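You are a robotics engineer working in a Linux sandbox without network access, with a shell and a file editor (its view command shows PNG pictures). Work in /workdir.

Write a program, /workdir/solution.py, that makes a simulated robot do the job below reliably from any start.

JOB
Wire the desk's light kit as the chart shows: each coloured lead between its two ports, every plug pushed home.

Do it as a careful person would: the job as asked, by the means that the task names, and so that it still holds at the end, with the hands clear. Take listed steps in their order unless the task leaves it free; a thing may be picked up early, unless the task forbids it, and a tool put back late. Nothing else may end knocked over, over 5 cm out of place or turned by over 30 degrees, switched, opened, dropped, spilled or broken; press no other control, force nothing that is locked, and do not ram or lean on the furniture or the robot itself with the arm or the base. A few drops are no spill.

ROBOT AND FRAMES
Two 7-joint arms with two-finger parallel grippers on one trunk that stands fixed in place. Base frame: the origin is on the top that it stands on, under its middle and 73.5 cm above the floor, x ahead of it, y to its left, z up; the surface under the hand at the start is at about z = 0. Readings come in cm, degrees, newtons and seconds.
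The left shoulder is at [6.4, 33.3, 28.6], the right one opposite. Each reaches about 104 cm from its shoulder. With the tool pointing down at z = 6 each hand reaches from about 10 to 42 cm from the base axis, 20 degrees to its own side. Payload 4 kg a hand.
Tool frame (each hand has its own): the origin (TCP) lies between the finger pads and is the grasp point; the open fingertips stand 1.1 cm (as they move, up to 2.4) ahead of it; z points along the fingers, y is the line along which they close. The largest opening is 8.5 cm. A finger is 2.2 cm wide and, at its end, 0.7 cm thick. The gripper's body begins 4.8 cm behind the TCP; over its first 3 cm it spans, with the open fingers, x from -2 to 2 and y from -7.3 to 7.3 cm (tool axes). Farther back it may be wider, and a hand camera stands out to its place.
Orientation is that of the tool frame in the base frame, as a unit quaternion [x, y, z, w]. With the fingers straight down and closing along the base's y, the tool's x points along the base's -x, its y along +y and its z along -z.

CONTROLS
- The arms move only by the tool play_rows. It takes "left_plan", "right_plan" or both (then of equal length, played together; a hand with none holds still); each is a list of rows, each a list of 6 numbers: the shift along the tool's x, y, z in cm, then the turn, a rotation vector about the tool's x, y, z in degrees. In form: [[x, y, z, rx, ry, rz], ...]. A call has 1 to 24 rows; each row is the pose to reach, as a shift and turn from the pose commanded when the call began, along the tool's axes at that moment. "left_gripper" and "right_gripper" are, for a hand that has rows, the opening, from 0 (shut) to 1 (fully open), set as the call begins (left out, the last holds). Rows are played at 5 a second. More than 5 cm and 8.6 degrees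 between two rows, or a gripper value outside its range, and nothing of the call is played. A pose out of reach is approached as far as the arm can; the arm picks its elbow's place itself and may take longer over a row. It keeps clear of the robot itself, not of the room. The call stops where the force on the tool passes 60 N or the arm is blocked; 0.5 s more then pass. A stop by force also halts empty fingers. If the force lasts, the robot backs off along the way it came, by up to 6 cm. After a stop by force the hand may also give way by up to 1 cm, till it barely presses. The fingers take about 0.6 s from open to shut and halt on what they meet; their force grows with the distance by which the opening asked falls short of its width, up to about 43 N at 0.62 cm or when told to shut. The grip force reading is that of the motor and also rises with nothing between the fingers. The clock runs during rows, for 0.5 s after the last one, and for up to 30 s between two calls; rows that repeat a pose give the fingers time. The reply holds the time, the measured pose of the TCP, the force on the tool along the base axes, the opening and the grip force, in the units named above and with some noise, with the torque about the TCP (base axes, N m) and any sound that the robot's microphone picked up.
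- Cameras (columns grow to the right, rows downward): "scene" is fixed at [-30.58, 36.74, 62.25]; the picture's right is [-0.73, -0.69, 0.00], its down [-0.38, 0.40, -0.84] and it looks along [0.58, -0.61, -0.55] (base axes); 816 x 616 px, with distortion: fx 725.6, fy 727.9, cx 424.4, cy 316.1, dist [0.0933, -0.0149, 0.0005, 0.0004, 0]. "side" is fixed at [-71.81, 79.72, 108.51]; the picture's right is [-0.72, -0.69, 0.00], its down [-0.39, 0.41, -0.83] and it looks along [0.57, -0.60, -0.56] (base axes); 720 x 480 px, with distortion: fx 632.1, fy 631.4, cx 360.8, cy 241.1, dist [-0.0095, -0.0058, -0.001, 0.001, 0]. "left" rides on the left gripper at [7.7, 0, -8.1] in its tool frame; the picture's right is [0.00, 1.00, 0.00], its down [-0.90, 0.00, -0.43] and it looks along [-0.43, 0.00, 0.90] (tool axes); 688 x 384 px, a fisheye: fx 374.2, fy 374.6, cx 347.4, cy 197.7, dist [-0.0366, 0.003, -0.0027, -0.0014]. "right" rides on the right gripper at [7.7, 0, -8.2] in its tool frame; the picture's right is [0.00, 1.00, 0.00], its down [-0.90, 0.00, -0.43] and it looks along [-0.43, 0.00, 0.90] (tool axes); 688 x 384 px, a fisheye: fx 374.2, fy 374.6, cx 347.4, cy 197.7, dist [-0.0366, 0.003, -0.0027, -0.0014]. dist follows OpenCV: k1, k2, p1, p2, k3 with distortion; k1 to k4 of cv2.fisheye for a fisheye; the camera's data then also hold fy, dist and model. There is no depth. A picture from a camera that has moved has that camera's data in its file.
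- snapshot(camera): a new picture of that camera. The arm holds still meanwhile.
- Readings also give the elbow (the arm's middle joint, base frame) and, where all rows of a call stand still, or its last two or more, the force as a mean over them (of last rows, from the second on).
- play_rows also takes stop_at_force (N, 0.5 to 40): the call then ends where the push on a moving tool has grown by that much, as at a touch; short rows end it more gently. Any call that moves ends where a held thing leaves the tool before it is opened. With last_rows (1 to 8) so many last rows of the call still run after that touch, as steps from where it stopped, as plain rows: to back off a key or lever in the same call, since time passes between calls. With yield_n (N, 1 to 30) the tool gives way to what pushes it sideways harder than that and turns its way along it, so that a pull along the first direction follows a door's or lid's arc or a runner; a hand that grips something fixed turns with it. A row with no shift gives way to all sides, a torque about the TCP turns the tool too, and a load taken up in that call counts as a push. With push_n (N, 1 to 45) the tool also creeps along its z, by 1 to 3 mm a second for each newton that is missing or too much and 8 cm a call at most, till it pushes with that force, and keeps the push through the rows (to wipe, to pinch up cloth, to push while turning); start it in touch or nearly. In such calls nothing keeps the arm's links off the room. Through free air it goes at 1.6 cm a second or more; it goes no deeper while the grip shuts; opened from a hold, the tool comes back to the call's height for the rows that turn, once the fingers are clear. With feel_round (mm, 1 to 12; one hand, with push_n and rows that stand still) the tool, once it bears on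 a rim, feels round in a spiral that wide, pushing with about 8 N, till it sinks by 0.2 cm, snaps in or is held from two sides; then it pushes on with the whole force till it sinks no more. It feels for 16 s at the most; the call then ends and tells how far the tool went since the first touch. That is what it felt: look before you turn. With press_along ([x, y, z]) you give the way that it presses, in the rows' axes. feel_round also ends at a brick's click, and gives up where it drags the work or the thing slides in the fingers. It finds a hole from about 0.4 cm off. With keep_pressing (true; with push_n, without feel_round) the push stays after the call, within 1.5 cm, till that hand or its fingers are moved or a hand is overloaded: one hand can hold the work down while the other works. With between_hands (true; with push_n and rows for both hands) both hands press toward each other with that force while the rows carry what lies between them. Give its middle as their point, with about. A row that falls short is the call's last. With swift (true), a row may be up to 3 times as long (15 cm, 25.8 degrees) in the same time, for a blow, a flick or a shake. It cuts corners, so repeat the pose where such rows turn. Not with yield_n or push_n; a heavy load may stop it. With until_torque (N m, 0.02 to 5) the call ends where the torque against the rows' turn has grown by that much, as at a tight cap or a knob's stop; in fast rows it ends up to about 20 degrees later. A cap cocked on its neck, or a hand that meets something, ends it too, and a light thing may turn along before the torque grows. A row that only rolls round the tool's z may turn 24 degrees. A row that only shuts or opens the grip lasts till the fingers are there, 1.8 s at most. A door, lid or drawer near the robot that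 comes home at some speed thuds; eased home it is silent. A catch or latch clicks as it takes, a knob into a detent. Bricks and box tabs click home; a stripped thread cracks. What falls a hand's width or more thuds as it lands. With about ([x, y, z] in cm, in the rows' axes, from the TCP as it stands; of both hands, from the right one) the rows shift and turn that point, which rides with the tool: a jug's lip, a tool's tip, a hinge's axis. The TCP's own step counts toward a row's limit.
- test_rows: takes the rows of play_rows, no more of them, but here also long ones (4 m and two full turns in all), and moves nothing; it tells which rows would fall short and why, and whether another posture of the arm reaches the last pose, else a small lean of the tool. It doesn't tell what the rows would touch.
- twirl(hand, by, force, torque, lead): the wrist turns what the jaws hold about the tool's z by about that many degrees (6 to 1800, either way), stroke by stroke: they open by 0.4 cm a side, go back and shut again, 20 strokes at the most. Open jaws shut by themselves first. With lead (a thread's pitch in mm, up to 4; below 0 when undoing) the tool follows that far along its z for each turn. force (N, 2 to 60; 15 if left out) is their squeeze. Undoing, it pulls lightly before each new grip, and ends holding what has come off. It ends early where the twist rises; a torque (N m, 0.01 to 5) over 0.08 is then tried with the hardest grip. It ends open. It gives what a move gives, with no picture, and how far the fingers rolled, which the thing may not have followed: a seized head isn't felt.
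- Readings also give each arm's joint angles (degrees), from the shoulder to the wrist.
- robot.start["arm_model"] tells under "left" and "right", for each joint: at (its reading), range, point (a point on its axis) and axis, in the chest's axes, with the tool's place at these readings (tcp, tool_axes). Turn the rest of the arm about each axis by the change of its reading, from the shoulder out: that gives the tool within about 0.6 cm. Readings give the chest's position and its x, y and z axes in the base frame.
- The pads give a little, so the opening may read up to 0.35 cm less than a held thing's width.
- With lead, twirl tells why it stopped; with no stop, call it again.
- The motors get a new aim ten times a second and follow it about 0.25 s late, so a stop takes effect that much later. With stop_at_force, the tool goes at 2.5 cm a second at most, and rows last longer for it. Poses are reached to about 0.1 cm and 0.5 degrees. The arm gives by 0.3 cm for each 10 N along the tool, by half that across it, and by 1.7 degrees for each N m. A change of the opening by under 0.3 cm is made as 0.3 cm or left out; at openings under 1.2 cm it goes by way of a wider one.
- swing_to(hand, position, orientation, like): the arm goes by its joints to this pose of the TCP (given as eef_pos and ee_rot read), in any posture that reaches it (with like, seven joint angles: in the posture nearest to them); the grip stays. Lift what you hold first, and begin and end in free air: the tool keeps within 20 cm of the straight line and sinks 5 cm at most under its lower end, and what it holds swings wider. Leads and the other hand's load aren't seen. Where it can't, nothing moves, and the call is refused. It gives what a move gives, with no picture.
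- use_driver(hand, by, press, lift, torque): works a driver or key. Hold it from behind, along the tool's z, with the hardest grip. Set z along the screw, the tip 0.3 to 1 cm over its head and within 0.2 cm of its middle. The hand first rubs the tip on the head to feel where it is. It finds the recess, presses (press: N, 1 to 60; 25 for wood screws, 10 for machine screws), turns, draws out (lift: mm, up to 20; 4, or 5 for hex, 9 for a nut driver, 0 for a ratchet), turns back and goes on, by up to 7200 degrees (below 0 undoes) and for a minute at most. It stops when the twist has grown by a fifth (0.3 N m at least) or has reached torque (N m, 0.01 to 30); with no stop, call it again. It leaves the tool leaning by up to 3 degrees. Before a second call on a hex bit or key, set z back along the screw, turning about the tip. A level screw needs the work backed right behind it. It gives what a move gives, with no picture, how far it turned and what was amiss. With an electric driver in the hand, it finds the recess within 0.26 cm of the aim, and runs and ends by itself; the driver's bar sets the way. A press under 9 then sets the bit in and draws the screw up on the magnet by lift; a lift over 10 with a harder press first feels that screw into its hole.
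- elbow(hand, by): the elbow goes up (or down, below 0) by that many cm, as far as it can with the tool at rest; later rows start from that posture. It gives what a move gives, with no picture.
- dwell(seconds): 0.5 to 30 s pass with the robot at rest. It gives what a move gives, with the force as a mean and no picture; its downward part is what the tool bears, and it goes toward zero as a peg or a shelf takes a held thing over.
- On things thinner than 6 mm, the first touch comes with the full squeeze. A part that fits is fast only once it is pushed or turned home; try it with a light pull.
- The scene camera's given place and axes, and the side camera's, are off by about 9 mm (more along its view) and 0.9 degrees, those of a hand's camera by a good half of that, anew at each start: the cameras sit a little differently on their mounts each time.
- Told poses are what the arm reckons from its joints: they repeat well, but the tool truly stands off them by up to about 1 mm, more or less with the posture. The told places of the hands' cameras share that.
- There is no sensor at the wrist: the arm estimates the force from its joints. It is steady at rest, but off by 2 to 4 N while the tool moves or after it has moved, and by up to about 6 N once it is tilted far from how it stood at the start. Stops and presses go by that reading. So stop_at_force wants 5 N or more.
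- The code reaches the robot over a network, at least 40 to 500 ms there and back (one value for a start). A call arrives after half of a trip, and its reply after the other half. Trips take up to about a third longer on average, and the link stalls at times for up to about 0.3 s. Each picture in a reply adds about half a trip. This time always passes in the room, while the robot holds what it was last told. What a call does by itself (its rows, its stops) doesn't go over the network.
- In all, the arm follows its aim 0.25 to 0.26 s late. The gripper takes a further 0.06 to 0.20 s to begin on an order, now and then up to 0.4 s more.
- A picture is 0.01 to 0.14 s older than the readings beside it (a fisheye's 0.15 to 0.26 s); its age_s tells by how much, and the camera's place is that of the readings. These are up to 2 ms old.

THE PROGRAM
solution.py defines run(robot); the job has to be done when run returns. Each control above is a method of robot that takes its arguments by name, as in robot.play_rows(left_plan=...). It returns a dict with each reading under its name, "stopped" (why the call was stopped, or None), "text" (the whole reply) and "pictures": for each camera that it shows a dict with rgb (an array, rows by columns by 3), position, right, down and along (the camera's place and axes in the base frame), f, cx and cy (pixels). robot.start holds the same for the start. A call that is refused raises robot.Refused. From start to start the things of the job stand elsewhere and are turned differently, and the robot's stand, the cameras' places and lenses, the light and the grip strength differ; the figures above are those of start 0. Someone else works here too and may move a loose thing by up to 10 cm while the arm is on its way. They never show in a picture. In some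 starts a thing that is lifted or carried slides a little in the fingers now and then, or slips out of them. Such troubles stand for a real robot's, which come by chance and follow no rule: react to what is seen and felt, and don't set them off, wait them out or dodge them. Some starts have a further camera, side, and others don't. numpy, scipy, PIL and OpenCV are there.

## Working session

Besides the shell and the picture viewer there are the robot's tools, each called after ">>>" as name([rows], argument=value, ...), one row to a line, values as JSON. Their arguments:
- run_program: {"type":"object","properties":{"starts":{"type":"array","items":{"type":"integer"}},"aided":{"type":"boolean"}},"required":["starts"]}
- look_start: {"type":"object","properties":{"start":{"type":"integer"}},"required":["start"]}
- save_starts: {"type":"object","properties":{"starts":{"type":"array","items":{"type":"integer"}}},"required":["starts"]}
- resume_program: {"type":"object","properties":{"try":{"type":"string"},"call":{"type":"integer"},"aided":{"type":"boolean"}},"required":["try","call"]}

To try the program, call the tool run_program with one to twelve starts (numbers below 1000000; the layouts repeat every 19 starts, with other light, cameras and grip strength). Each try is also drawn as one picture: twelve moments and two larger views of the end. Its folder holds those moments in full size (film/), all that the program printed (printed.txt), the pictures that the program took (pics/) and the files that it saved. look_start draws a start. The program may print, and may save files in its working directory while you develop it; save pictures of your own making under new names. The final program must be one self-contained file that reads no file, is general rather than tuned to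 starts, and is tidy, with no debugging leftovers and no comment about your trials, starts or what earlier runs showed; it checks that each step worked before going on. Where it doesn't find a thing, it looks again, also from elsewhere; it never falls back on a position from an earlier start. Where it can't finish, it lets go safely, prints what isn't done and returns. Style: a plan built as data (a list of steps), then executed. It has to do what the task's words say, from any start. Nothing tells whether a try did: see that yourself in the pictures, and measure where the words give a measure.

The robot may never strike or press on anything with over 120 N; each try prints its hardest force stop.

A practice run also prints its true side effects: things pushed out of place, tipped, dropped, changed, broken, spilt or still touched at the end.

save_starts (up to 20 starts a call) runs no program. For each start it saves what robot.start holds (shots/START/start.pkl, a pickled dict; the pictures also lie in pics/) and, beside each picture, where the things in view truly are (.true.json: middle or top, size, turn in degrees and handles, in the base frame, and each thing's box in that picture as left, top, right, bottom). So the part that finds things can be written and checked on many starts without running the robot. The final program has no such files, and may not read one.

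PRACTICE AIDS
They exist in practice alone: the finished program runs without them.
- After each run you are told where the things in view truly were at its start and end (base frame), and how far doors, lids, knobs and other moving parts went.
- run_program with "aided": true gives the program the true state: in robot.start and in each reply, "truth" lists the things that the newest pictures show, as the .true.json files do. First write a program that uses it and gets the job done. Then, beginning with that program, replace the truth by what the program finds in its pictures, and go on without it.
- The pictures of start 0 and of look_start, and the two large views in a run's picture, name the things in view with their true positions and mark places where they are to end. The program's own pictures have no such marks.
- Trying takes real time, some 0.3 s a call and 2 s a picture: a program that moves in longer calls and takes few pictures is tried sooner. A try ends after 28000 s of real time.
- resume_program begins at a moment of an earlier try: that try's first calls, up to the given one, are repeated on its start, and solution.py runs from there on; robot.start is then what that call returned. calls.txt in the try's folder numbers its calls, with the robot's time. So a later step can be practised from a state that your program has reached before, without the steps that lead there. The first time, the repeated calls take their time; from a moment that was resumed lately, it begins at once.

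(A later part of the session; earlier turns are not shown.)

>>> run_program(starts=[0,1,4,5,7,8,11,12,15,16,17,18], aided=true)

```text
start 0: the program ran to its end; ended at 668 s after 309 calls; force stops 0; side effects: none; picture: runs/018_start0/film.png
truly, at the start (base frame, cm): black lead middle [15.4, -0.6, 0.3]; black plug middle [17.2, 11.8, 0.6], turned -13.0 degrees; black plug middle [19.2, -12.5, 0.6], turned -158.0 degrees; red lead middle [21.1, 1.2, 0.3]; red plug middle [23.9, 13.4, 0.7], turned -17.0 degrees; red plug middle [23.9, -11.0, 0.7], turned -163.0 degrees; yellow lead middle [18.2, -31.8, 0.3]; yellow plug middle [20.0, -19.5, 0.7], turned -12.0 degrees; yellow plug middle [22.0, -43.8, 0.7], turned -158.0 degrees; blue lead middle [26.5, -16.4, 0.3]; blue plug middle [29.9, -4.3, 0.7], turned -20.0 degrees; blue plug middle [28.7, -28.7, 0.7], turned -166.0 degrees; amber bulb middle [41.5, -56.3, 4.7], turned -90.0 degrees; white bulb middle [33.5, -56.3, 4.7], turned -90.0 degrees; amber bulb middle [25.5, -56.3, 4.7], turned -90.0 degrees; end cap middle [42.5, -62.8, 1.4], turned -90.0 degrees
truly, at the end (base frame, cm): black lead middle [23.9, 6.6, 2.6]; black plug middle [31.0, 11.0, 3.5], turned -90.0 degrees; black plug middle [31.0, 2.2, 3.7], turned -90.0 degrees; red lead middle [23.9, -7.6, 2.8]; red plug middle [31.0, -3.8, 3.6], turned -90.0 degrees; red plug middle [31.0, -11.5, 3.8], turned -90.0 degrees; yellow lead middle [24.1, -21.5, 2.8]; yellow plug middle [31.0, -16.0, 3.7], turned -90.0 degrees; yellow plug middle [31.0, -27.0, 3.6], turned -90.0 degrees; blue lead middle [24.4, -26.8, 2.6]; blue plug middle [31.0, -20.5, 3.6], turned -90.0 degrees; blue plug middle [31.0, -33.1,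 3.7], turned -90.0 degrees; amber bulb middle [25.5, -56.3, 4.7], turned -90.0 degrees; white bulb middle [33.5, -56.3, 4.7], turned -90.0 degrees; white bulb middle [17.5, -56.3, 4.7], turned -90.0 degrees; amber bulb middle [41.5, -56.3, 4.7], turned -90.0 degrees
All four leads are wired as the chart shows, with every plug home.

start 1: the program ran to its end; ended at 777 s after 372 calls; force stops 0; side effects: none; picture: runs/018_start1/film.png
truly, at the start (base frame, cm): black lead middle [13.1, -7.1, 0.3]; black plug middle [14.0, 5.4, 0.6], turned -9.0 degrees; black plug middle [17.6, -18.7, 0.6], turned -154.0 degrees; red lead middle [15.7, 3.5, 0.3]; red plug middle [19.4, 15.6, 0.7], turned -22.0 degrees; red plug middle [17.2, -8.6, 0.7], turned -168.0 degrees; yellow lead middle [27.4, -17.6, 0.3]; yellow plug middle [30.0, -5.3, 0.7], turned -16.0 degrees; yellow plug middle [30.3, -29.7, 0.7], turned -162.0 degrees; blue lead middle [25.9, -26.1, 0.4]; blue plug middle [28.1, -13.8, 0.7], turned -13.0 degrees; blue plug middle [29.0, -38.2, 0.7], turned -161.0 degrees; amber bulb middle [41.5, -51.3, 4.7], turned -90.0 degrees; white bulb middle [33.5, -51.3, 4.7], turned -90.0 degrees; amber bulb middle [25.5, -51.3, 4.7], turned -90.0 degrees; end cap middle [42.5, -57.8, 1.4], turned -90.0 degrees
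truly, at the end (base frame, cm): black lead middle [24.6, 9.7, 3.3]; black plug middle [31.0, 16.0, 3.7], turned -90.0 degrees; black plug middle [31.0, 7.1, 3.7], turned -89.0 degrees; red lead middle [25.1, 0.0, 3.0]; red plug middle [31.0, 1.3, 3.7], turned -92.0 degrees; red plug middle [31.0, -6.5, 3.7], turned -91.0 degrees; yellow lead middle [24.1, -16.5, 2.7]; yellow plug middle [31.0, -11.0, 3.7], turned -90.0 degrees; yellow plug middle [30.9, -22.0, 3.6], turned -90.0 degrees; blue lead middle [24.2, -22.2, 3.3]; blue plug middle [31.0, -15.5, 3.6], turned -90.0 degrees; blue plug middle [30.8, -28.1, 3.7], turned -91.0 degrees; amber bulb middle [25.5, -51.3, 4.7], turned -90.0 degrees; white bulb middle [33.5, -51.3, 4.7], turned -90.0 degrees; white bulb middle [17.5, -51.3, 4.7], turned -90.0 degrees; amber bulb middle [41.5, -51.3, 4.7], turned -90.0 degrees
push_home: it slipped out of the fingers
push_home: it slipped out of the fingers
All four leads are wired as the chart shows, with every plug home.

start 4: the program ran to its end; ended at 652 s after 308 calls; force stops 0; side effects: none; picture: runs/018_start4/film.png
truly, at the start (base frame, cm): black lead middle [15.2, -5.8, 0.3]; black plug middle [23.5, 3.5, 0.6], turned -46.0 degrees; black plug middle [11.7, -17.8, 0.6], turned 168.0 degrees; red lead middle [9.0, -6.1, 0.3]; red plug middle [16.2, 4.1, 0.7], turned -40.0 degrees; red plug middle [6.9, -18.4, 0.7], turned 175.0 degrees; yellow lead middle [16.4, -16.0, 0.3]; yellow plug middle [19.4, -3.9, 0.7], turned -19.0 degrees; yellow plug middle [18.8, -28.3, 0.7], turned -164.0 degrees; blue lead middle [20.8, -25.4, 0.3]; blue plug middle [26.4, -14.7, 0.7], turned -33.0 degrees; blue plug middle [19.6, -38.1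, 0.7], turned -179.0 degrees; amber bulb middle [41.5, -51.3, 4.7], turned -90.0 degrees; white bulb middle [33.5, -51.3, 4.7], turned -90.0 degrees; amber bulb middle [25.5, -51.3, 4.7], turned -90.0 degrees; end cap middle [42.5, -57.8, 1.4], turned -90.0 degrees
truly, at the end (base frame, cm): black lead middle [23.9, 11.7, 3.0]; black plug middle [31.0, 16.0, 3.7], turned -90.0 degrees; black plug middle [31.0, 7.2, 3.7], turned -90.0 degrees; red lead middle [23.9, -2.6, 2.7]; red plug middle [31.0, 1.2, 3.7], turned -90.0 degrees; red plug middle [31.0, -6.5, 3.6], turned -90.0 degrees; yellow lead middle [24.1, -16.5, 3.1]; yellow plug middle [31.0, -11.0, 3.7], turned -90.0 degrees; yellow plug middle [31.0, -22.0, 3.7], turned -90.0 degrees; blue lead middle [24.5, -21.1, 2.9]; blue plug middle [31.0, -15.5, 3.7], turned -90.0 degrees; blue plug middle [31.0, -28.1, 3.7], turned -90.0 degrees; amber bulb middle [25.5, -51.3, 4.7], turned -90.0 degrees; white bulb middle [33.5, -51.3, 4.7], turned -90.0 degrees; white bulb middle [17.5, -51.3, 4.7], turned -90.0 degrees; amber bulb middle [41.5, -51.3, 4.7], turned -90.0 degrees
push_home: it slipped out of the fingers
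bring: it slipped out of the fingers
bring: it slipped out of the fingers
All four leads are wired as the chart shows, with every plug home.

start 5: the program ran to its end; ended at 601 s after 292 calls; force stops 0; side effects: none; picture: runs/018_start5/film.png
truly, at the start (base frame, cm): black lead middle [27.0, 7.1, 0.3]; black plug middle [30.1, 19.1, 0.6], turned -19.0 degrees; black plug middle [29.4, -5.2, 0.6], turned -164.0 degrees; red lead middle [12.8, -0.8, 0.3]; red plug middle [20.2, 9.3, 0.7], turned -41.0 degrees; red plug middle [10.4, -13.0, 0.7], turned 174.0 degrees; yellow lead middle [21.3, -19.4, 0.5]; yellow plug middle [19.2, -7.2, 0.7], turned 4.0 degrees; yellow plug middle [29.1, -29.1, 0.7], turned -135.0 degrees; blue lead middle [19.6, -22.7, 0.3]; blue plug middle [26.9, -12.6, 0.7], turned -38.0 degrees; blue plug middle [17.2, -35.0, 0.7], turned 175.0 degrees; amber bulb middle [41.5, -51.3, 4.7], turned -90.0 degrees; white bulb middle [33.5, -51.3, 4.7], turned -90.0 degrees; end cap middle [42.5, -57.8, 1.4], turned -90.0 degrees; amber bulb middle [25.5, -51.3, 4.7], turned -90.0 degrees
truly, at the end (base frame, cm): black lead middle [23.9, 11.6, 2.9]; black plug middle [31.0, 16.0, 3.7], turned -90.0 degrees; black plug middle [31.0, 7.2, 3.7], turned -90.0 degrees; red lead middle [23.9, -2.6, 2.5]; red plug middle [31.0, 1.2, 3.6], turned -90.0 degrees; red plug middle [31.0, -6.5, 3.6], turned -90.0 degrees; yellow lead middle [24.1, -16.5, 3.0]; yellow plug middle [31.0, -11.0, 3.7], turned -90.0 degrees; yellow plug middle [31.0, -22.0, 3.7], turned -90.0 degrees; blue lead middle [24.5, -21.5, 2.5]; blue plug middle [31.0, -15.5, 3.7], turned -90.0 degrees; blue plug middle [31.0, -28.1, 3.6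], turned -91.0 degrees; amber bulb middle [25.5, -51.3, 4.7], turned -90.0 degrees; white bulb middle [33.5, -51.3, 4.7], turned -90.0 degrees; white bulb middle [17.5, -51.3, 4.7], turned -90.0 degrees; amber bulb middle [41.5, -51.3, 4.7], turned -90.0 degrees
All four leads are wired as the chart shows, with every plug home.

start 7: the program ran to its end; ended at 621 s after 285 calls; force stops 0; side effects: none; picture: runs/018_start7/film.png
truly, at the start (base frame, cm): black lead middle [26.3, 7.2, 0.3]; black plug middle [29.4, 19.3, 0.6], turned -19.0 degrees; black plug middle [28.8, -5.1, 0.6], turned -164.0 degrees; red lead middle [12.0, 0.1, 0.3]; red plug middle [19.6, 10.0, 0.7], turned -42.0 degrees; red plug middle [9.4, -12.2, 0.7], turned 172.0 degrees; yellow lead middle [14.4, -17.2, 0.3]; yellow plug middle [17.9, -5.2, 0.7], turned -21.0 degrees; yellow plug middle [16.3, -29.5, 0.7], turned -167.0 degrees; blue lead middle [25.2, -25.0, 0.3]; blue plug middle [25.5, -12.6, 0.7], turned -6.0 degrees; blue plug middle [30.3, -36.5, 0.7], turned -152.0 degrees; amber bulb middle [41.5, -51.3, 4.7], turned -90.0 degrees; white bulb middle [33.5, -51.3, 4.7], turned -90.0 degrees; end cap middle [42.5, -57.8, 1.4], turned -90.0 degrees; amber bulb middle [25.5, -51.3, 4.7], turned -90.0 degrees
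truly, at the end (base frame, cm): black lead middle [23.9, 11.6, 2.7]; black plug middle [31.0, 16.0, 3.7], turned -90.0 degrees; black plug middle [31.0, 7.2, 3.6], turned -90.0 degrees; red lead middle [23.9, -2.8, 2.9]; red plug middle [31.0, 1.2, 3.7], turned -90.0 degrees; red plug middle [31.0, -6.5, 3.7], turned -90.0 degrees; yellow lead middle [24.1, -16.5, 3.0]; yellow plug middle [31.0, -11.0, 3.6], turned -90.0 degrees; yellow plug middle [31.0, -22.0, 3.8], turned -90.0 degrees; blue lead middle [24.4, -21.8, 2.7]; blue plug middle [31.0, -15.5, 3.6], turned -89.0 degrees; blue plug middle [31.0, -28.1, 3.7], turned -90.0 degrees; amber bulb middle [25.5, -51.3, 4.7], turned -90.0 degrees; white bulb middle [33.5, -51.3, 4.7], turned -90.0 degrees; white bulb middle [17.5, -51.3, 4.7], turned -90.0 degrees; amber bulb middle [41.5, -51.3, 4.7], turned -90.0 degrees
All four leads are wired as the chart shows, with every plug home.

start 8: the program ran to its end; ended at 769 s after 370 calls; force stops 0; side effects: none; picture: runs/018_start8/film.png
truly, at the start (base frame, cm): black lead middle [27.5, -8.2, 0.3]; black plug middle [30.1, 4.0, 0.6], turned -17.0 degrees; black plug middle [30.4, -20.4, 0.6], turned -162.0 degrees; red lead middle [11.8, -13.7, 0.3]; red plug middle [16.7, -2.2, 0.7], turned -27.0 degrees; red plug middle [12.4, -26.2, 0.7], turned -173.0 degrees; yellow lead middle [14.6, -31.5, 0.3]; yellow plug middle [19.5, -20.1, 0.7], turned -28.0 degrees; yellow plug middle [15.0, -44.0, 0.7], turned -173.0 degrees; blue lead middle [24.9, -40.6, 0.3]; blue plug middle [26.5, -28.3, 0.7], turned -12.0 degrees; blue plug middle [28.7, -52.5, 0.7], turned -158.0 degrees; white bulb middle [33.5, -66.3, 4.7],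 turned -90.0 degrees; amber bulb middle [41.5, -66.3, 4.7], turned -90.0 degrees; amber bulb middle [25.5, -66.3, 4.7], turned -90.0 degrees; bulb holder middle [29.5, -66.3, 1.3], turned -90.0 degrees
truly, at the end (base frame, cm): black lead middle [23.9, -3.4, 3.0]; black plug middle [31.0, 1.0, 3.7], turned -90.0 degrees; black plug middle [31.0, -7.8, 3.7], turned -90.0 degrees; red lead middle [23.9, -17.3, 2.8]; red plug middle [31.0, -13.8, 3.7], turned -90.0 degrees; red plug middle [31.0, -21.5, 3.7], turned -90.0 degrees; yellow lead middle [24.1, -31.2, 3.1]; yellow plug middle [31.0, -26.0, 3.7], turned -90.0 degrees; yellow plug middle [31.0, -37.0, 3.8], turned -90.0 degrees; blue lead middle [24.4, -36.7, 2.9]; blue plug middle [31.0, -30.5, 3.7], turned -90.0 degrees; blue plug middle [31.0, -43.1, 3.7], turned -90.0 degrees; amber bulb middle [25.5, -66.3, 4.7], turned -90.0 degrees; white bulb middle [33.5, -66.3, 4.7], turned -90.0 degrees; white bulb middle [17.5, -66.3, 4.7], turned -90.0 degrees; castor holder middle [29.8, 61.7, 1.7], turned -90.0 degrees
push_home: it slipped out of the fingers
bring: it slipped out of the fingers
push_home: it slipped out of the fingers
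All four leads are wired as the chart shows, with every plug home.

start 11: the program ran to its end; ended at 668 s after 322 calls; force stops 0; side effects: none; picture: runs/018_start11/film.png
truly, at the start (base frame, cm): black lead middle [26.9, -3.0, 0.3]; black plug middle [30.6, 8.9, 0.6], turned -21.0 degrees; black plug middle [28.8, -15.3, 0.6], turned -167.0 degrees; red lead middle [17.5, -3.7, 0.3]; red plug middle [19.8, 8.6, 0.7], turned -15.0 degrees; red plug middle [20.7, -15.8, 0.7], turned -161.0 degrees; yellow lead middle [17.2, -35.7, 0.3]; yellow plug middle [21.8, -24.2, 0.7], turned -24.0 degrees; yellow plug middle [17.9, -48.1, 0.7], turned -171.0 degrees; blue lead middle [18.1, -29.3, 0.5]; blue plug middle [13.9, -17.5, 0.7], turned 14.0 degrees; blue plug middle [26.9, -38.3, 0.7], turned -133.0 degrees; white bulb middle [33.5, -61.3, 4.7], turned -90.0 degrees; amber bulb middle [41.5, -61.3, 4.7], turned -90.0 degrees; amber bulb middle [25.5, -61.3, 4.7], turned -90.0 degrees; bulb holder middle [29.5, -61.3, 1.3], turned -90.0 degrees
truly, at the end (base frame, cm): black lead middle [23.9, 1.6, 3.1]; black plug middle [31.0, 6.0, 3.7], turned -90.0 degrees; black plug middle [31.0, -2.8, 3.7], turned -90.0 degrees; red lead middle [23.9, -12.6, 3.0]; red plug middle [31.0, -8.8, 3.7], turned -90.0 degrees; red plug middle [31.0, -16.5, 3.7], turned -90.0 degrees; yellow lead middle [24.2, -27.1, 3.1]; yellow plug middle [31.0, -21.0, 3.6], turned -91.0 degrees; yellow plug middle [31.0, -32.0, 3.8], turned -90.0 degrees; blue lead middle [24.4, -31.9, 2.9]; blue plug middle [31.0, -25.5, 3.7], turned -90.0 degrees; blue plug middle [31.0, -38.1, 3.6], turned -90.0 degrees; amber bulb middle [25.5, -61.3, 4.7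], turned -90.0 degrees; white bulb middle [33.5, -61.3, 4.7], turned -90.0 degrees; white bulb middle [17.5, -61.3, 4.7], turned -90.0 degrees; amber bulb middle [41.5, -61.3, 4.7], turned -90.0 degrees
All four leads are wired as the chart shows, with every plug home.

start 12: the program ran to its end; ended at 1676 s after 898 calls; force stops 0; side effects: none; picture: runs/018_start12/film.png
truly, at the start (base frame, cm): black lead middle [25.0, -13.2, 0.3]; black plug middle [27.8, -1.0, 0.6], turned -17.0 degrees; black plug middle [27.8, -25.4, 0.6], turned -163.0 degrees; red lead middle [18.5, -10.5, 0.3]; red plug middle [23.4, 1.0, 0.7], turned -27.0 degrees; red plug middle [19.1, -23.0, 0.7], turned -173.0 degrees; yellow lead middle [17.5, -45.0, 0.3]; yellow plug middle [19.6, -32.7, 0.7], turned -14.0 degrees; yellow plug middle [20.9, -57.0, 0.7], turned -160.0 degrees; blue lead middle [24.6, -46.1, 0.3]; blue plug middle [29.5, -34.6, 0.7], turned -27.0 degrees; blue plug middle [25.2, -58.6, 0.7], turned -173.0 degrees; amber bulb middle [41.5, -71.3, 4.7], turned -90.0 degrees; white bulb middle [33.5, -71.3, 4.7], turned -90.0 degrees; amber bulb middle [25.5, -71.3, 4.7], turned -90.0 degrees; end cap middle [42.5, -77.8, 1.4], turned -90.0 degrees
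truly, at the end (base frame, cm): black lead middle [23.9, -8.4, 3.0]; black plug middle [31.0, -4.0, 3.7], turned -90.0 degrees; black plug middle [31.0, -12.8, 3.7], turned -90.0 degrees; red lead middle [24.2, -21.6, 3.0]; red plug middle [31.0, -18.8, 3.7], turned -90.0 degrees; red plug middle [31.0, -26.5, 3.6], turned -90.0 degrees; yellow lead middle [21.6, -38.7, 2.3]; yellow plug middle [25.2, -35.9, 0.8], turned -75.0 degrees; yellow plug middle [31.0, -41.1, 4.1], turned -95.0 degrees; blue lead middle [24.3, -42.0, 3.2]; blue plug middle [31.0, -35.5, 3.6], turned -93.0 degrees; blue plug middle [31.0, -48.1, 3.7], turned -91.0 degrees; amber bulb middle [25.5, -71.3, 4.7], turned -90.0 degrees; castor holder middle [29.8, 56.7, 1.7], turned -90.0 degrees; white bulb middle [33.5, -71.3, 4.7], turned -90.0 degrees; white bulb middle [17.5, -71.3, 4.7], turned -90.0 degrees
bring: it slipped out of the fingers
bring: it slipped out of the fingers
take_aim: the cord is not where it was
take_aim: the cord is not where it was
bring: it slipped out of the fingers
bring: it slipped out of the fingers
take_aim: the cord is not where it was
take_aim: the cord is not where it was
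take_aim: the cord is not where it was
take_aim: the cord is not where it was
take_aim: the cord is not where it was
take_aim: the cord is not where it was
take_aim: the cord is not where it was
take_aim: the cord is not where it was
take_aim: the cord is not where it was
take_aim: the cord is not where it was
take_aim: the cord is not where it was
take_aim: the cord is not where it was
take_aim: the cord is not where it was
take_aim: the cord is not where it was
take_aim: the cord is not where it was
take_aim: the cord is not where it was
take_aim: the cord is not where it was
take_aim: the cord is not where it was
take_aim: the cord is not where it was
bring: the lead is caught, or the arm can't go on
pinch: the fingers did not close on what they were meant to
pinch: the fingers did not close on what they were meant to
pinch: the fingers did not close on what they were meant to
pinch: the fingers did not close on what they were meant to
Not done: the yellow plug is not home in DIMMER A.
Not done: the yellow plug is not home in SPOT.

start 15: the program ran to its end; ended at 917 s after 371 calls; force stops 0; side effects: none; picture: runs/018_start15/film.png
truly, at the start (base frame, cm): black lead middle [21.9, -3.8, 0.3]; black plug middle [25.0, 8.3, 0.6], turned -19.0 degrees; black plug middle [24.3, -16.0, 0.6], turned -164.0 degrees; red lead middle [8.2, -7.5, 0.3]; red plug middle [7.9, 5.0, 0.7], turned -3.0 degrees; red plug middle [13.9, -18.7, 0.7], turned -149.0 degrees; yellow lead middle [16.1, -35.8, 0.3]; yellow plug middle [18.9, -23.6, 0.7], turned -17.0 degrees; yellow plug middle [18.9, -48.0, 0.7], turned -163.0 degrees; blue lead middle [22.5, -36.9, 0.3]; blue plug middle [24.8, -24.6, 0.7], turned -15.0 degrees; blue plug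 middle [25.7, -49.0, 0.7], turned -161.0 degrees; amber bulb middle [36.5, -61.3, 4.7], turned -90.0 degrees; white bulb middle [28.5, -61.3, 4.7], turned -90.0 degrees; amber bulb middle [20.5, -61.3, 4.7], turned -90.0 degrees; end cap middle [37.5, -67.8, 1.4], turned -90.0 degrees
truly, at the end (base frame, cm): black lead middle [18.9, 1.6, 3.2]; black plug middle [26.0, 6.0, 3.7], turned -90.0 degrees; black plug middle [26.0, -2.8, 3.7], turned -90.0 degrees; red lead middle [18.9, -12.9, 2.8]; red plug middle [26.0, -8.8, 3.7], turned -90.0 degrees; red plug middle [26.0, -16.5, 3.7], turned -90.0 degrees; yellow lead middle [19.1, -26.9, 3.1]; yellow plug middle [26.0, -21.0, 3.7], turned -90.0 degrees; yellow plug middle [26.0, -32.0, 3.7], turned -90.0 degrees; blue lead middle [19.4, -31.8, 2.6]; blue plug middle [26.0, -25.5, 3.7], turned -90.0 degrees; blue plug middle [26.0, -38.1, 3.6], turned -90.0 degrees; white bulb middle [28.5, -61.3, 4.7], turned -90.0 degrees; amber bulb middle [20.5, -61.3, 4.7], turned -90.0 degrees; amber bulb middle [36.5, -61.3, 4.7], turned -90.0 degrees; white bulb middle [12.5, -61.3, 4.7], turned -90.0 degrees
bring: it slipped out of the fingers
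bring: it slipped out of the fingers
All four leads are wired as the chart shows, with every plug home.

start 16: the program ran to its end; ended at 657 s after 342 calls; force stops 0; side effects: none; picture: runs/018_start16/film.png
truly, at the start (base frame, cm): black lead middle [14.4, 2.3, 0.3]; black plug middle [15.3, 14.7, 0.6], turned -9.0 degrees; black plug middle [18.9, -9.4, 0.6], turned -156.0 degrees; red lead middle [10.7, -3.3, 0.5]; red plug middle [18.2, 6.6, 0.7], turned -43.0 degrees; red plug middle [8.4, -15.5, 0.7], turned 173.0 degrees; yellow lead middle [13.2, -22.4, 0.3]; yellow plug middle [12.9, -9.9, 0.7], turned -3.0 degrees; yellow plug middle [18.7, -33.6, 0.7], turned -149.0 degrees; blue lead middle [24.7, -25.3, 0.3]; blue plug middle [25.5, -12.8, 0.7], turned -8.0 degrees; blue plug middle [29.4, -36.9, 0.7], turned -154.0 degrees; amber bulb middle [41.5, -51.3, 4.7], turned -90.0 degrees; white bulb middle [33.5, -51.3, 4.7], turned -90.0 degrees; amber bulb middle [25.5, -51.3, 4.7], turned -90.0 degrees; end cap middle [42.5, -57.8, 1.4], turned -90.0 degrees
truly, at the end (base frame, cm): black lead middle [23.9, 11.6, 2.8]; black plug middle [31.0, 16.0, 3.7], turned -90.0 degrees; black plug middle [31.0, 7.2, 3.6], turned -90.0 degrees; red lead middle [23.8, -2.3, 2.8]; red plug middle [31.0, 1.2, 3.7], turned -90.0 degrees; red plug middle [30.9, -6.5, 3.5], turned -90.0 degrees; yellow lead middle [24.1, -16.5, 3.2]; yellow plug middle [31.0, -11.0, 3.8], turned -90.0 degrees; yellow plug middle [31.0, -22.0, 3.7], turned -90.0 degrees; blue lead middle [24.4, -21.8, 3.0]; blue plug middle [31.0, -15.5, 3.7], turned -90.0 degrees; blue plug middle [31.0, -28.1, 3.7], turned -90.0 degrees; amber bulb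 middle [25.5, -51.3, 4.7], turned -90.0 degrees; white bulb middle [33.5, -51.3, 4.7], turned -90.0 degrees; white bulb middle [17.5, -51.3, 4.7], turned -90.0 degrees; amber bulb middle [41.5, -51.3, 4.7], turned -90.0 degrees
push_home: it slipped out of the fingers
bring: it slipped out of the fingers
push_home: it slipped out of the fingers
All four leads are wired as the chart shows, with every plug home.

start 17: the program ran to its end; ended at 1910 s after 1240 calls; force stops 0; side effects: none; picture: runs/018_start17/film.png
truly, at the start (base frame, cm): black lead middle [26.3, 5.9, 0.3]; black plug middle [29.4, 18.0, 0.6], turned -16.0 degrees; black plug middle [29.0, -6.1, 0.6], turned -158.0 degrees; red lead middle [23.6, 10.8, 0.5]; red plug middle [22.0, 23.1, 0.7], turned 3.0 degrees; red plug middle [30.6, 0.4, 0.7], turned -142.0 degrees; yellow lead middle [13.1, -16.3, 0.3]; yellow plug middle [17.3, -4.5, 0.7], turned -24.0 degrees; yellow plug middle [14.4, -28.7, 0.7], turned -170.0 degrees; blue lead middle [23.4, -26.8, 0.3]; blue plug middle [26.4, -14.7, 0.7], turned -18.0 degrees; blue plug middle [25.9, -39.1, 0.7], turned -164.0 degrees; amber bulb middle [41.5, -51.3, 4.7], turned -90.0 degrees; white bulb middle [33.5, -51.3, 4.7], turned -90.0 degrees; amber bulb middle [25.5, -51.3, 4.7], turned -90.0 degrees; bulb holder middle [29.5, -51.3, 1.3], turned -90.0 degrees
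truly, at the end (base frame, cm): black lead middle [24.0, 11.5, 2.5]; black plug middle [31.0, 16.0, 3.7], turned -90.0 degrees; black plug middle [31.0, 7.2, 3.6], turned -89.0 degrees; red lead middle [26.8, 4.9, 3.0]; red plug middle [31.0, 1.2, 3.8], turned -90.0 degrees; red plug middle [30.8, 0.1, 0.8], turned 30.0 degrees; yellow lead middle [24.1, -16.5, 3.1]; yellow plug middle [31.0, -11.0, 3.7], turned -90.0 degrees; yellow plug middle [31.0, -22.0, 3.7], turned -89.0 degrees; blue lead middle [24.4, -21.9, 2.9]; blue plug middle [31.0, -15.5, 3.7], turned -90.0 degrees; blue plug middle [31.0, -28.1, 3.7], turned -90.0 degrees; amber bulb middle [25.5, -51.3, 4.7], turned -90.0 degrees; white bulb middle [33.5, -51.3, 4.7], turned -90.0 degrees; white bulb middle [17.5, -51.3, 4.7], turned -90.0 degrees; amber bulb middle [41.5, -51.3, 4.7], turned -90.0 degrees
bring: it slipped out of the fingers
take_aim: the cord is not where it was
take_aim: the cord is not where it was
take_aim: the cord is not where it was
take_aim: the cord is not where it was
take_aim: the cord is not where it was
take_aim: the cord is not where it was
take_aim: the cord is not where it was
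take_aim: the cord is not where it was
take_aim: the cord is not where it was
take_aim: the cord is not where it was
take_aim: the cord is not where it was
take_aim: the cord is not where it was
take_aim: the cord is not where it was
take_aim: the cord is not where it was
take_aim: the cord is not where it was
take_aim: the cord is not where it was
take_aim: the cord is not where it was
take_aim: the cord is not where it was
take_aim: the cord is not where it was
take_aim: the cord is not where it was
take_aim: the cord is not where it was
take_aim: the cord is not where it was
take_aim: the cord is not where it was
take_aim: the cord is not where it was
take_aim: the cord is not where it was
take_aim: the cord is not where it was
take_aim: the cord is not where it was
take_aim: the cord is not where it was
take_aim: the cord is not where it was
Not done: the red plug is not home in DIMMER IN.

start 18: the program ran to its end; ended at 1756 s after 984 calls; force stops 1, the hardest at 60 N; side effects: none; picture: runs/018_start18/film.png
truly, at the start (base frame, cm): black lead middle [26.5, -3.4, 0.3]; black plug middle [28.5, 8.9, 0.6], turned -14.0 degrees; black plug middle [30.1, -15.4, 0.6], turned -159.0 degrees; red lead middle [15.7, -3.6, 0.3]; red plug middle [21.4, 7.5, 0.7], turned -32.0 degrees; red plug middle [15.3, -16.1, 0.7], turned -177.0 degrees; yellow lead middle [17.3, -32.0, 0.3]; yellow plug middle [22.2, -20.5, 0.7], turned -28.0 degrees; yellow plug middle [17.8, -44.5, 0.7], turned -173.0 degrees; blue lead middle [24.6, -35.1, 0.3]; blue plug middle [28.5, -23.2, 0.7], turned -23.0 degrees; blue plug middle [26.1, -47.5, 0.7], turned -169.0 degrees; amber bulb middle [41.5, -61.3, 4.7], turned -90.0 degrees; white bulb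 middle [33.5, -61.3, 4.7], turned -90.0 degrees; amber bulb middle [25.5, -61.3, 4.7], turned -90.0 degrees; bulb holder middle [29.5, -61.3, 1.3], turned -90.0 degrees
truly, at the end (base frame, cm): black lead middle [23.9, 1.6, 2.6]; black plug middle [31.0, 6.0, 3.5], turned -90.0 degrees; black plug middle [31.0, -2.8, 3.7], turned -90.0 degrees; red lead middle [23.9, -12.6, 2.9]; red plug middle [31.0, -8.8, 3.7], turned -90.0 degrees; red plug middle [31.0, -16.5, 3.7], turned -90.0 degrees; yellow lead middle [22.8, -34.5, 2.2]; yellow plug middle [24.1, -28.3, 0.7], turned -1.0 degrees; yellow plug middle [31.0, -32.0, 3.7], turned -48.0 degrees; blue lead middle [24.3, -31.9, 3.0]; blue plug middle [31.0, -25.5, 3.7], turned -90.0 degrees; blue plug middle [31.0, -38.1, 3.7], turned -90.0 degrees; amber bulb middle [25.5, -61.3, 4.7], turned -90.0 degrees; white bulb middle [33.5, -61.3, 4.7], turned -90.0 degrees; white bulb middle [17.5, -61.3, 4.7], turned -90.0 degrees; amber bulb middle [41.5, -61.3, 4.7], turned -90.0 degrees
bring: it slipped out of the fingers
bring: it slipped out of the fingers
bring: it slipped out of the fingers
take_aim: the cord is not where it was
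take_aim: the cord is not where it was
bring: the lead is caught, or the arm can't go on
bring: the lead is caught, or the arm can't go on
bring: it slipped out of the fingers
bring: the lead is caught, or the arm can't go on
take_aim: the cord is not where it was
take_aim: the cord is not where it was
take_aim: the cord is not where it was
take_aim: the cord is not where it was
take_aim: the cord is not where it was
take_aim: the cord is not where it was
take_aim: the cord is not where it was
take_aim: the cord is not where it was
take_aim: the cord is not where it was
take_aim: the cord is not where it was
take_aim: the cord is not where it was
take_aim: the cord is not where it was
take_aim: the cord is not where it was
take_aim: the cord is not where it was
take_aim: the cord is not where it was
take_aim: the cord is not where it was
take_aim: the cord is not where it was
take_aim: the cord is not where it was
take_aim: the cord is not where it was
take_aim: the cord is not where it was
take_aim: the cord is not where it was
Not done: the yellow plug is not home in DIMMER A.
```

```bash
cd /workdir; python sm.py 018_start1 | grep -v '^    0\.' | cut -c1-210 | awk '/^==/{p=($2=="018_start1"||$2=="018_start12"||$2=="018_start17"||$2=="018_start18")} p' | uniq | head -150
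```

```text
== 018_start1
 bla POWER USB l 17,-19,-64 R o3.1 **slide [ 0.46  0.   -0.18  0.    4.49  0.  ] |held x-0.54 z0.04 p0.0 q0.98 |t0.93 |f-0.07
 red POWER 12 V r 19,16,69 R o2.8 **drop at [29.13  1.27  5.54] |t-0.69 !!push_home it slipped out of the fingers
 red POWER 12 V r 29,3,4 R~ o2.8 |tilt -6.9 q0.98 **slide [ 0.04  0.    0.04  0.   -1.6   0.  ] |t0.46 |p-0.0
 bla SHIFT cord 14,1>16,5 r 9,6,138 F~ o1.7 |c -0.04
 bla PAD r 12,10,109 R o3.1 |t0.43 |p-0.05
 blu SHIFT cord 25,-24>18,-21 l 28,-14,77 F o1.7 |c 0.050
 yel SHIFT cord 26,-17>18,-10 l 30,-30,-72 R o1.7 |c 0.050
 yel SPOT l 25,-22,-62 R o2.8 **slide [0.39 0.   0.08 0.   7.05 0.  ] |held x-0.36 z-0.1 p0.0 q0.88 |t0.8 |f-0.25(-0.04,0.15)
 yel DIMMER A l 21,-5,80 R o2.8 |t0.48 |p0.0
 red DIMMER IN l 14,-3,-109 R o2.8 |t0.45 |p0.01
 blu DIMMER B l 14,-11,117 F o2.8 **drop at [ 26.78 -15.47   7.06] |t-0.75 !!push_home it slipped out of the fingers
 blu STRIP l 23,-31,-58 R o2.8 |t0.49 |p-0.01
 blu SHIFT cord 21,-25>22,-30 l 27,-13,44 F o1.7 |c -0.24
 blu DIMMER B l 25,-17,55 R o2.3 |tilt -15.2 q0.98 **slide [0.2  0.   0.09 0.   5.37 0.  ] |held x-0.25 z-0.03 p0.0 q0.99 **drop at [ 29.93 -15.49   5.27] |t0.5 |p0.01
== 018_start12
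 blu STRIP r 25,-58,-84 R o2.3 |t0.38 |p-0.07
 blu SHIFT>25,-33 l 29,-34,37 R~ o2.2
 blu DIMMER B l 25,-33,9 R o2.8 **slide [-0.36  0.    0.14  0.   -7.06  0.  ] |held x0.43 z-0.13 p0.0 q0.97 |t0.7 |p0.73 NOCLICK |p0.29(0.04,0.34) NOCLICK |p-0.3
 yel SPOT r 21,-57,-70 R o2.8 **slide [-0.5   0.    0.17  0.    8.59  0.  ] **drop at [ 26.94 -42.38   8.13] !!bring it slipped out of the fingers
 yel DIMMER A l 18,-29,67 R o2.8 |t0.49 |p-0.01
 yel SHIFT cord 21,-33>23,-26 l 27,-46,-32 R o1.7 |c 1.110
 yel SPOT l 26,-30,-57 R o2.8 r-18 |t0.51 |p0.4 NOCLICK |p-0.03
 yel DIMMER A l 21,-33,66 R o2.8 **drop at [ 27.18 -31.01   8.14] !!bring it slipped out of the fingers
 yel SHIFT cord 23,-34>21,-27 l 26,-35,15 R o1.7 |c None !!take_aim the cord is not where it was
 yel SHIFT cord 23,-34>19,-28 l 26,-35,15 R o1.7 |c None !!take_aim the cord is not where it was
 bla SHIFT cord 25,-18>21,-15 l 28,-25,-72 R o1.7 |c 0.050
 bla POWER USB l 25,-23,-71 R o3.1 |t0.49 |p-0.01
 bla PAD l 27,1,39 R~ o2.6 **drop at [26.96  0.12  5.98] !!bring it slipped out of the fingers
 bla PAD l 28,0,41 R~ o2.6 |t0.46 |p-0.07
 red POWER 12 V l 23,1,63 R o2.8 **drop at [23.38 -0.26  8.1 ] !!bring it slipped out of the fingers
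 red POWER 12 V l 24,1,58 R o2.8 **slide [ 0.18  0.   -0.13  0.   -4.49  0.  ] |held x-0.28 z0.05 p0.0 q0.98 |t0.49 |p0.4 NOCLICK |p0.01
 red SHIFT cord 17,-23>25,-22 l 17,-32,-89 R~ o1.7 |c 1.110
 red DIMMER IN l 26,-33,-71 R~ o2.8 **slide [ 0.25  0.   -0.08  0.    4.02  0.  ] |held x-0.31 z-0.04 p0.0 q0.99 |t0.41 |p-0.03
 yel SHIFT cord 22,-34>20,-27 l 26,-36,11 R o1.7 |c None !!take_aim the cord is not where it was
 yel SHIFT cord 19,-31>20,-34 l 20,-28,72 R~ o1.7 |c None !!take_aim the cord is not where it was
 yel SHIFT cord 22,-35>21,-28 l 26,-36,9 R o1.7 |c None !!take_aim the cord is not where it was
 yel SHIFT cord 19,-30>21,-31 l 20,-27,73 R~ o1.7 |c None !!take_aim the cord is not where it was
 yel SHIFT cord 22,-34>21,-27 l 26,-36,11 R o1.7 |c None !!take_aim the cord is not where it was
 yel SHIFT cord 23,-35>21,-29 l 26,-36,11 R o1.7 |c None !!take_aim the cord is not where it was
 yel SHIFT cord 18,-31>20,-32 l 19,-27,78 F~ o1.7 |c None !!take_aim the cord is not where it was
 yel SHIFT cord 20,-34>18,-32 l 26,-36,11 R~ o1.7 |c None !!take_aim the cord is not where it was
 yel SHIFT cord 18,-31>21,-32 l 19,-27,79 R~ o1.7 |c None !!take_aim the cord is not where it was
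 yel SHIFT cord 22,-34>21,-29 l 26,-36,11 R o1.7 |c None !!take_aim the cord is not where it was
 yel SHIFT cord 23,-34>21,-27 l 26,-36,5 R o1.7 |c None !!take_aim the cord is not where it was
 yel SHIFT cord 22,-34>21,-27 l 26,-36,11 R o1.7 |c None !!take_aim the cord is not where it was
 yel SHIFT cord 23,-35>20,-28 l 26,-36,11 R o1.7 |c None !!take_aim the cord is not where it was
 yel SHIFT cord 18,-30>22,-34 l 19,-27,79 R~ o1.7 |c None !!take_aim the cord is not where it was
 yel SHIFT cord 22,-35>24,-33 l 26,-36,11 R o1.7 |c None !!take_aim the cord is not where it was
 yel SHIFT cord 23,-35>21,-28 l 26,-36,11 R~ o1.7 |c None !!take_aim the cord is not where it was
 yel SHIFT cord 25,-42>26,-40 r 18,-27,86 R~ o1.7 |c 0.050
 yel SHIFT cord 19,-36>19,-31 l 25,-36,21 R~ o1.7 |c None !!take_aim the cord is not where it was
 yel SHIFT cord 22,-36>23,-29 r 25,-36,19 F~ o1.7 |c None !!take_aim the cord is not where it was
 yel SHIFT cord 21,-36>21,-28 r 25,-36,17 F~ o1.7 |c None !!take_aim the cord is not where it was
 yel SHIFT cord 26,-41>28,-41 r 10,-31,134 F~ o1.7 |c 0.050 !!bring the lead is caught, or the arm can't go on
 yel SHIFT cord 14,3>25,-0 l 7,2,178 F~ o1.7 |c 1.110 !!pinch the fingers did not close on what they were meant to
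 yel SHIFT cord 13,2>19,-0 l 7,2,178 F~ o1.7 |c 1.110 !!pinch the fingers did not close on what they were meant to
 yel SHIFT cord 17,3>23,-1 l 7,2,178 F o1.7 |c 1.110 !!pinch the fingers did not close on what they were meant to
 yel SHIFT cord 17,2>24,-1 l 7,2,178 F o1.7 |c 1.110 !!pinch the fingers did not close on what they were meant to
== 018_start17
 blu STRIP l 26,-39,-75 R~ o2.8 |t0.52 |p0.0
 blu DIMMER B l 26,-15,47 R o2.8 |t0.46 |p0.03
 yel DIMMER A l 17,-5,66 R o2.8 |t0.49 |p0.01
 yel SPOT l 16,-26,-108 R~ o2.8 **drop at [ 15.76 -25.55   5.54] !!bring it slipped out of the fingers
 yel SPOT l 16,-26,-106 R~ o2.8 **slide [-0.3   0.    0.05  0.   -6.87  0.  ] |held x0.33 z-0.12 p0.0 q0.91 |t0.84 |f0.12(-0.02,0.72) |p0.45(0.01,0.36) NOCLICK |p0.37(-0.03,0.37) NOCLICK |p0.21(-0.04,0.41) NOCL
 bla SHIFT cord 25,2>20,0 l 29,18,73 R o1.7 |c 0.100
 bla PAD l 27,15,53 R~ o3.1 |tilt -4.9 q0.93 |t0.43 |p-0.12
 bla POWER USB l 23,-2,-75 R o3.1 |t0.48 **drop at [30.45  7.2   5.61] |p-0.06
 red SHIFT>16,16 r 21,23,89 R o2.2
 red POWER 12 V r 15,20,109 R~ o2.8 |t0.45 **drop at [30.44  1.2   5.63] |p-0.04
 red SHIFT cord 25,2>25,4 r 31,-0,-62 F~ o1.7 |c 1.110
 red POWER 12 V r 31,1,-1 R o2.8 |aim 0.15,-0.1,-4.6 q0.83 |t0.42 **drop at [30.35  1.21  5.54] |p-0.08
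 red SHIFT cord 23,4>27,4 r 31,-0,-57 R o1.7 |c -0.04
 red SHIFT cord 22,20>16,13 r 22,22,104 R o1.7 |c None !!take_aim the cord is not where it was
 red SHIFT cord 22,19>17,14 l 22,22,105 R~ o1.7 |c None !!take_aim the cord is not where it was
 red SHIFT cord 25,18>21,16 r 26,22,91 F~ o1.7 |c None !!take_aim the cord is not where it was
 red SHIFT cord 22,20>13,11 r 22,22,104 F o1.7 |c None !!take_aim the cord is not where it was
 red SHIFT cord 24,20>16,14 r 24,22,99 R o1.7 |c None !!take_aim the cord is not where it was
 red SHIFT cord 21,17>18,12 r 19,22,116 F o1.7 |c None !!take_aim the cord is not where it was
 red SHIFT cord 22,19>12,10 r 22,22,105 R o1.7 |c None !!take_aim the cord is not where it was
 red SHIFT cord 22,19>19,15 r 22,22,104 F o1.7 |c None !!take_aim the cord is not where it was
 red SHIFT cord 22,19>15,14 r 22,22,104 F~ o1.7 |c None !!take_aim the cord is not where it was
 red SHIFT cord 22,20>17,15 r 22,22,105 R o1.7 |c None !!take_aim the cord is not where it was
 red SHIFT cord 23,13>25,10 r 22,22,104 F o1.7 |c None !!take_aim the cord is not where it was
 red SHIFT cord 24,20>16,14 r 24,22,99 R o1.7 |c None !!take_aim the cord is not where it was
 red SHIFT cord 24,20>18,16 r 24,22,99 F o1.7 |c None !!take_aim the cord is not where it was
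 red SHIFT cord 22,19>13,9 r 22,22,104 R o1.7 |c None !!take_aim the cord is not where it was
 red SHIFT cord 22,20>15,13 r 22,22,105 F~ o1.7 |c None !!take_aim the cord is not where it was
 red SHIFT cord 24,20>18,14 r 24,22,99 R o1.7 |c None !!take_aim the cord is not where it was
 red SHIFT cord 22,20>16,14 r 22,22,105 F o1.7 |c None !!take_aim the cord is not where it was
 red SHIFT cord 24,19>16,14 r 24,22,99 R o1.7 |c None !!take_aim the cord is not where it was
 red SHIFT cord 22,19>18,15 r 22,22,104 F o1.7 |c None !!take_aim the cord is not where it was
 red SHIFT cord 24,20>14,11 r 24,22,99 F o1.7 |c None !!take_aim the cord is not where it was
 red SHIFT cord 22,18>14,11 r 22,22,105 F o1.7 |c None !!take_aim the cord is not where it was
 red SHIFT cord 22,19>18,14 r 22,22,105 F o1.7 |c None !!take_aim the cord is not where it was
 red SHIFT cord 22,19>13,10 r 22,22,105 F~ o1.7 |c None !!take_aim the cord is not where it was
 red SHIFT cord 22,20>16,14 r 22,22,105 R o1.7 |c None !!take_aim the cord is not where it was
 red SHIFT cord 22,18>14,11 r 22,22,105 F o1.7 |c None !!take_aim the cord is not where it was
 red SHIFT cord 21,18>13,10 r 19,22,116 R o1.7 |c None !!take_aim the cord is not where it was
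 red SHIFT cord 22,19>18,14 r 22,22,105 R o1.7 |c None !!take_aim the cord is not where it was
 red SHIFT cord 24,20>18,15 r 24,22,99 R o1.7 |c None !!take_aim the cord is not where it was
 red SHIFT cord 22,19>14,11 r 22,22,105 F o1.7 |c None !!take_aim the cord is not where it was
== 018_start18
 blu STRIP r 26,-48,-79 R~ o2.8 **drop at [ 26.43 -44.04   8.24] !!bring it slipped out of the fingers
 blu STRIP r 25,-47,-75 R~ o2.8 |t0.34 |p-0.11
 blu DIMMER B l 28,-23,45 R~ o2.8 **slide [-0.47  0.   -0.18  0.   -6.61  0.  ] |held x0.38 z-0.05 p0.0 q0.98 |t0.6 |p0.47(-0.01,0.15) NOCLICK |p0.4 NOCLICK |p0.32(-0.04,0.15) NOCLICK |held x0.37 z-0.06 p0.0 q0
 yel DIMMER A l 22,-21,63 R o2.8 **slide [-0.01  0.   -0.03  0.    7.01  0.  ] **drop at [ 22.14 -20.77   4.78] !!bring it slipped out of the fingers
 yel DIMMER A l 22,-20,63 R o2.8 |t0.41 **drop at [ 30.82 -21.03   5.54] |p-0.02
 yel SHIFT cord 19,-26>25,-15 l 17,-37,-98 F o1.7 |c 0.150
 yel SPOT l 11,-22,-155 R~ o2.8 |tilt -5.5 q0.98 **drop at [ 15.72 -24.09   8.3 ] !!bring it slipped out of the fingers
 bla SHIFT cord 25,-4>18,-5 l 30,-16,-69 F o1.7 |c -0.04
 yel SHIFT cord 10,-15>13,-14 l 6,-14,165 F~ o1.7 |c None !!take_aim the cord is not where it was
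 yel SHIFT cord 10,-15>13,-17 l 7,-14,165 F o1.7 |c None !!take_aim the cord is not where it was
 bla POWER USB l 24,-15,-53 R o3.1 |aim 0.07,0.02,0.3 q0.87 **slide [ 0.42  0.   -0.16  0.   -5.21  0.  ] !!bring the lead is caught, or the arm can't go on
 bla POWER USB l 24,-15,-55 R~ o3.1 |tilt -5.6 q0.88 **slide [-0.39  0.    0.06  0.   -1.26  0.  ] !!bring the lead is caught, or the arm can't go on
 bla POWER USB l 24,-15,-54 R o3.1 |tilt 4.8 q0.88 !!bring it slipped out of the fingers
 bla POWER USB l 25,-16,-61 R o3.1 |aim 0.1,-0.04,0.5 q0.72 |tilt -12.2 q0.75 |t0.4 |p-0.02
 yel SPOT l 25,-14,-121 R o2.8 |t0.49 |p-0.01
 red DIMMER IN l 15,-16,-89 R o2.8 |t0.5 |p-0.01
 red SHIFT cord 18,-6>16,-10 l 17,0,97 F o1.7 |c -0.04
 bla PAD l 24,10,51 R o3.1 |tilt -11.8 q0.84 **slide [ 0.35  0.    0.17  0.   -0.47  0.  ] |held x-0.38 z-0.17 p0.0 q0.94 |t0.93 |f-0.15
 red POWER 12 V l 15,-4,98 R o2.8 |t0.33 |p-0.1
 yel SHIFT cord 27,-32>28,-31 l 5,-39,-150 F o1.7 |c -0.14 !!bring the lead is caught, or the arm can't go on
 yel SPOT l 30,-32,0 R~ o2.8 |t0.43 |p-0.03
 yel SHIFT cord 17,-41>20,-40 l 10,-46,-128 F~ o1.7 |c None !!take_aim the cord is not where it was
 yel SHIFT cord 15,-43>22,-44 l 10,-46,-128 F~ o1.7 |c None !!take_aim the cord is not where it was
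 yel SHIFT cord 16,-41>24,-44 l 9,-45,-134 F~ o1.7 |c None !!take_aim the cord is not where it was
 yel SHIFT cord 16,-41>22,-41 l 9,-45,-134 R~ o1.7 |c None !!take_aim the cord is not where it was
 yel SHIFT cord 18,-40>25,-43 l 10,-46,-129 R~ o1.7 |c None !!take_aim the cord is not where it was
 yel SHIFT cord 16,-41>23,-43 l 9,-45,-134 F~ o1.7 |c None !!take_aim the cord is not where it was
 yel SHIFT cord 15,-42>18,-43 l 9,-45,-133 F~ o1.7 |c None !!take_aim the cord is not where it was
 yel SHIFT cord 18,-41>22,-40 l 11,-47,-128 F~ o1.7 |c None !!take_aim the cord is not where it was
 yel SHIFT cord 18,-40>22,-37 l 9,-45,-134 F~ o1.7 |c None !!take_aim the cord is not where it was
 yel SHIFT cord 18,-41>23,-40 l 10,-47,-128 F~ o1.7 |c None !!take_aim the cord is not where it was
 yel SHIFT cord 16,-42>22,-41 l 11,-46,-128 F~ o1.7 |c None !!take_aim the cord is not where it was
 yel SHIFT cord 16,-42>22,-44 l 11,-46,-128 F~ o1.7 |c None !!take_aim the cord is not where it was
 yel SHIFT cord 16,-41>19,-40 l 9,-45,-133 F~ o1.7 |c None !!take_aim the cord is not where it was
 yel SHIFT cord 18,-40>21,-41 l 11,-46,-128 F~ o1.7 |c None !!take_aim the cord is not where it was
 yel SHIFT cord 16,-41>22,-42 l 9,-45,-134 F~ o1.7 |c None !!take_aim the cord is not where it was
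 yel SHIFT cord 16,-41>19,-41 l 9,-45,-134 F~ o1.7 |c None !!take_aim the cord is not where it was
 yel SHIFT cord 16,-41>20,-39 l 9,-45,-133 F~ o1.7 |c None !!take_aim the cord is not where it was
 yel SHIFT cord 18,-40>21,-40 l 10,-46,-129 F~ o1.7 |c None !!take_aim the cord is not where it was
 yel SHIFT cord 15,-42>18,-42 l 9,-45,-134 F~ o1.7 |c None !!take_aim the cord is not where it was
 yel SHIFT cord 17,-40>23,-43 l 9,-45,-135 F~ o1.7 |c None !!take_aim the cord is not where it was
 yel SHIFT cord 17,-41>24,-43 l 10,-47,-128 F~ o1.7 |c None !!take_aim the cord is not where it was
```

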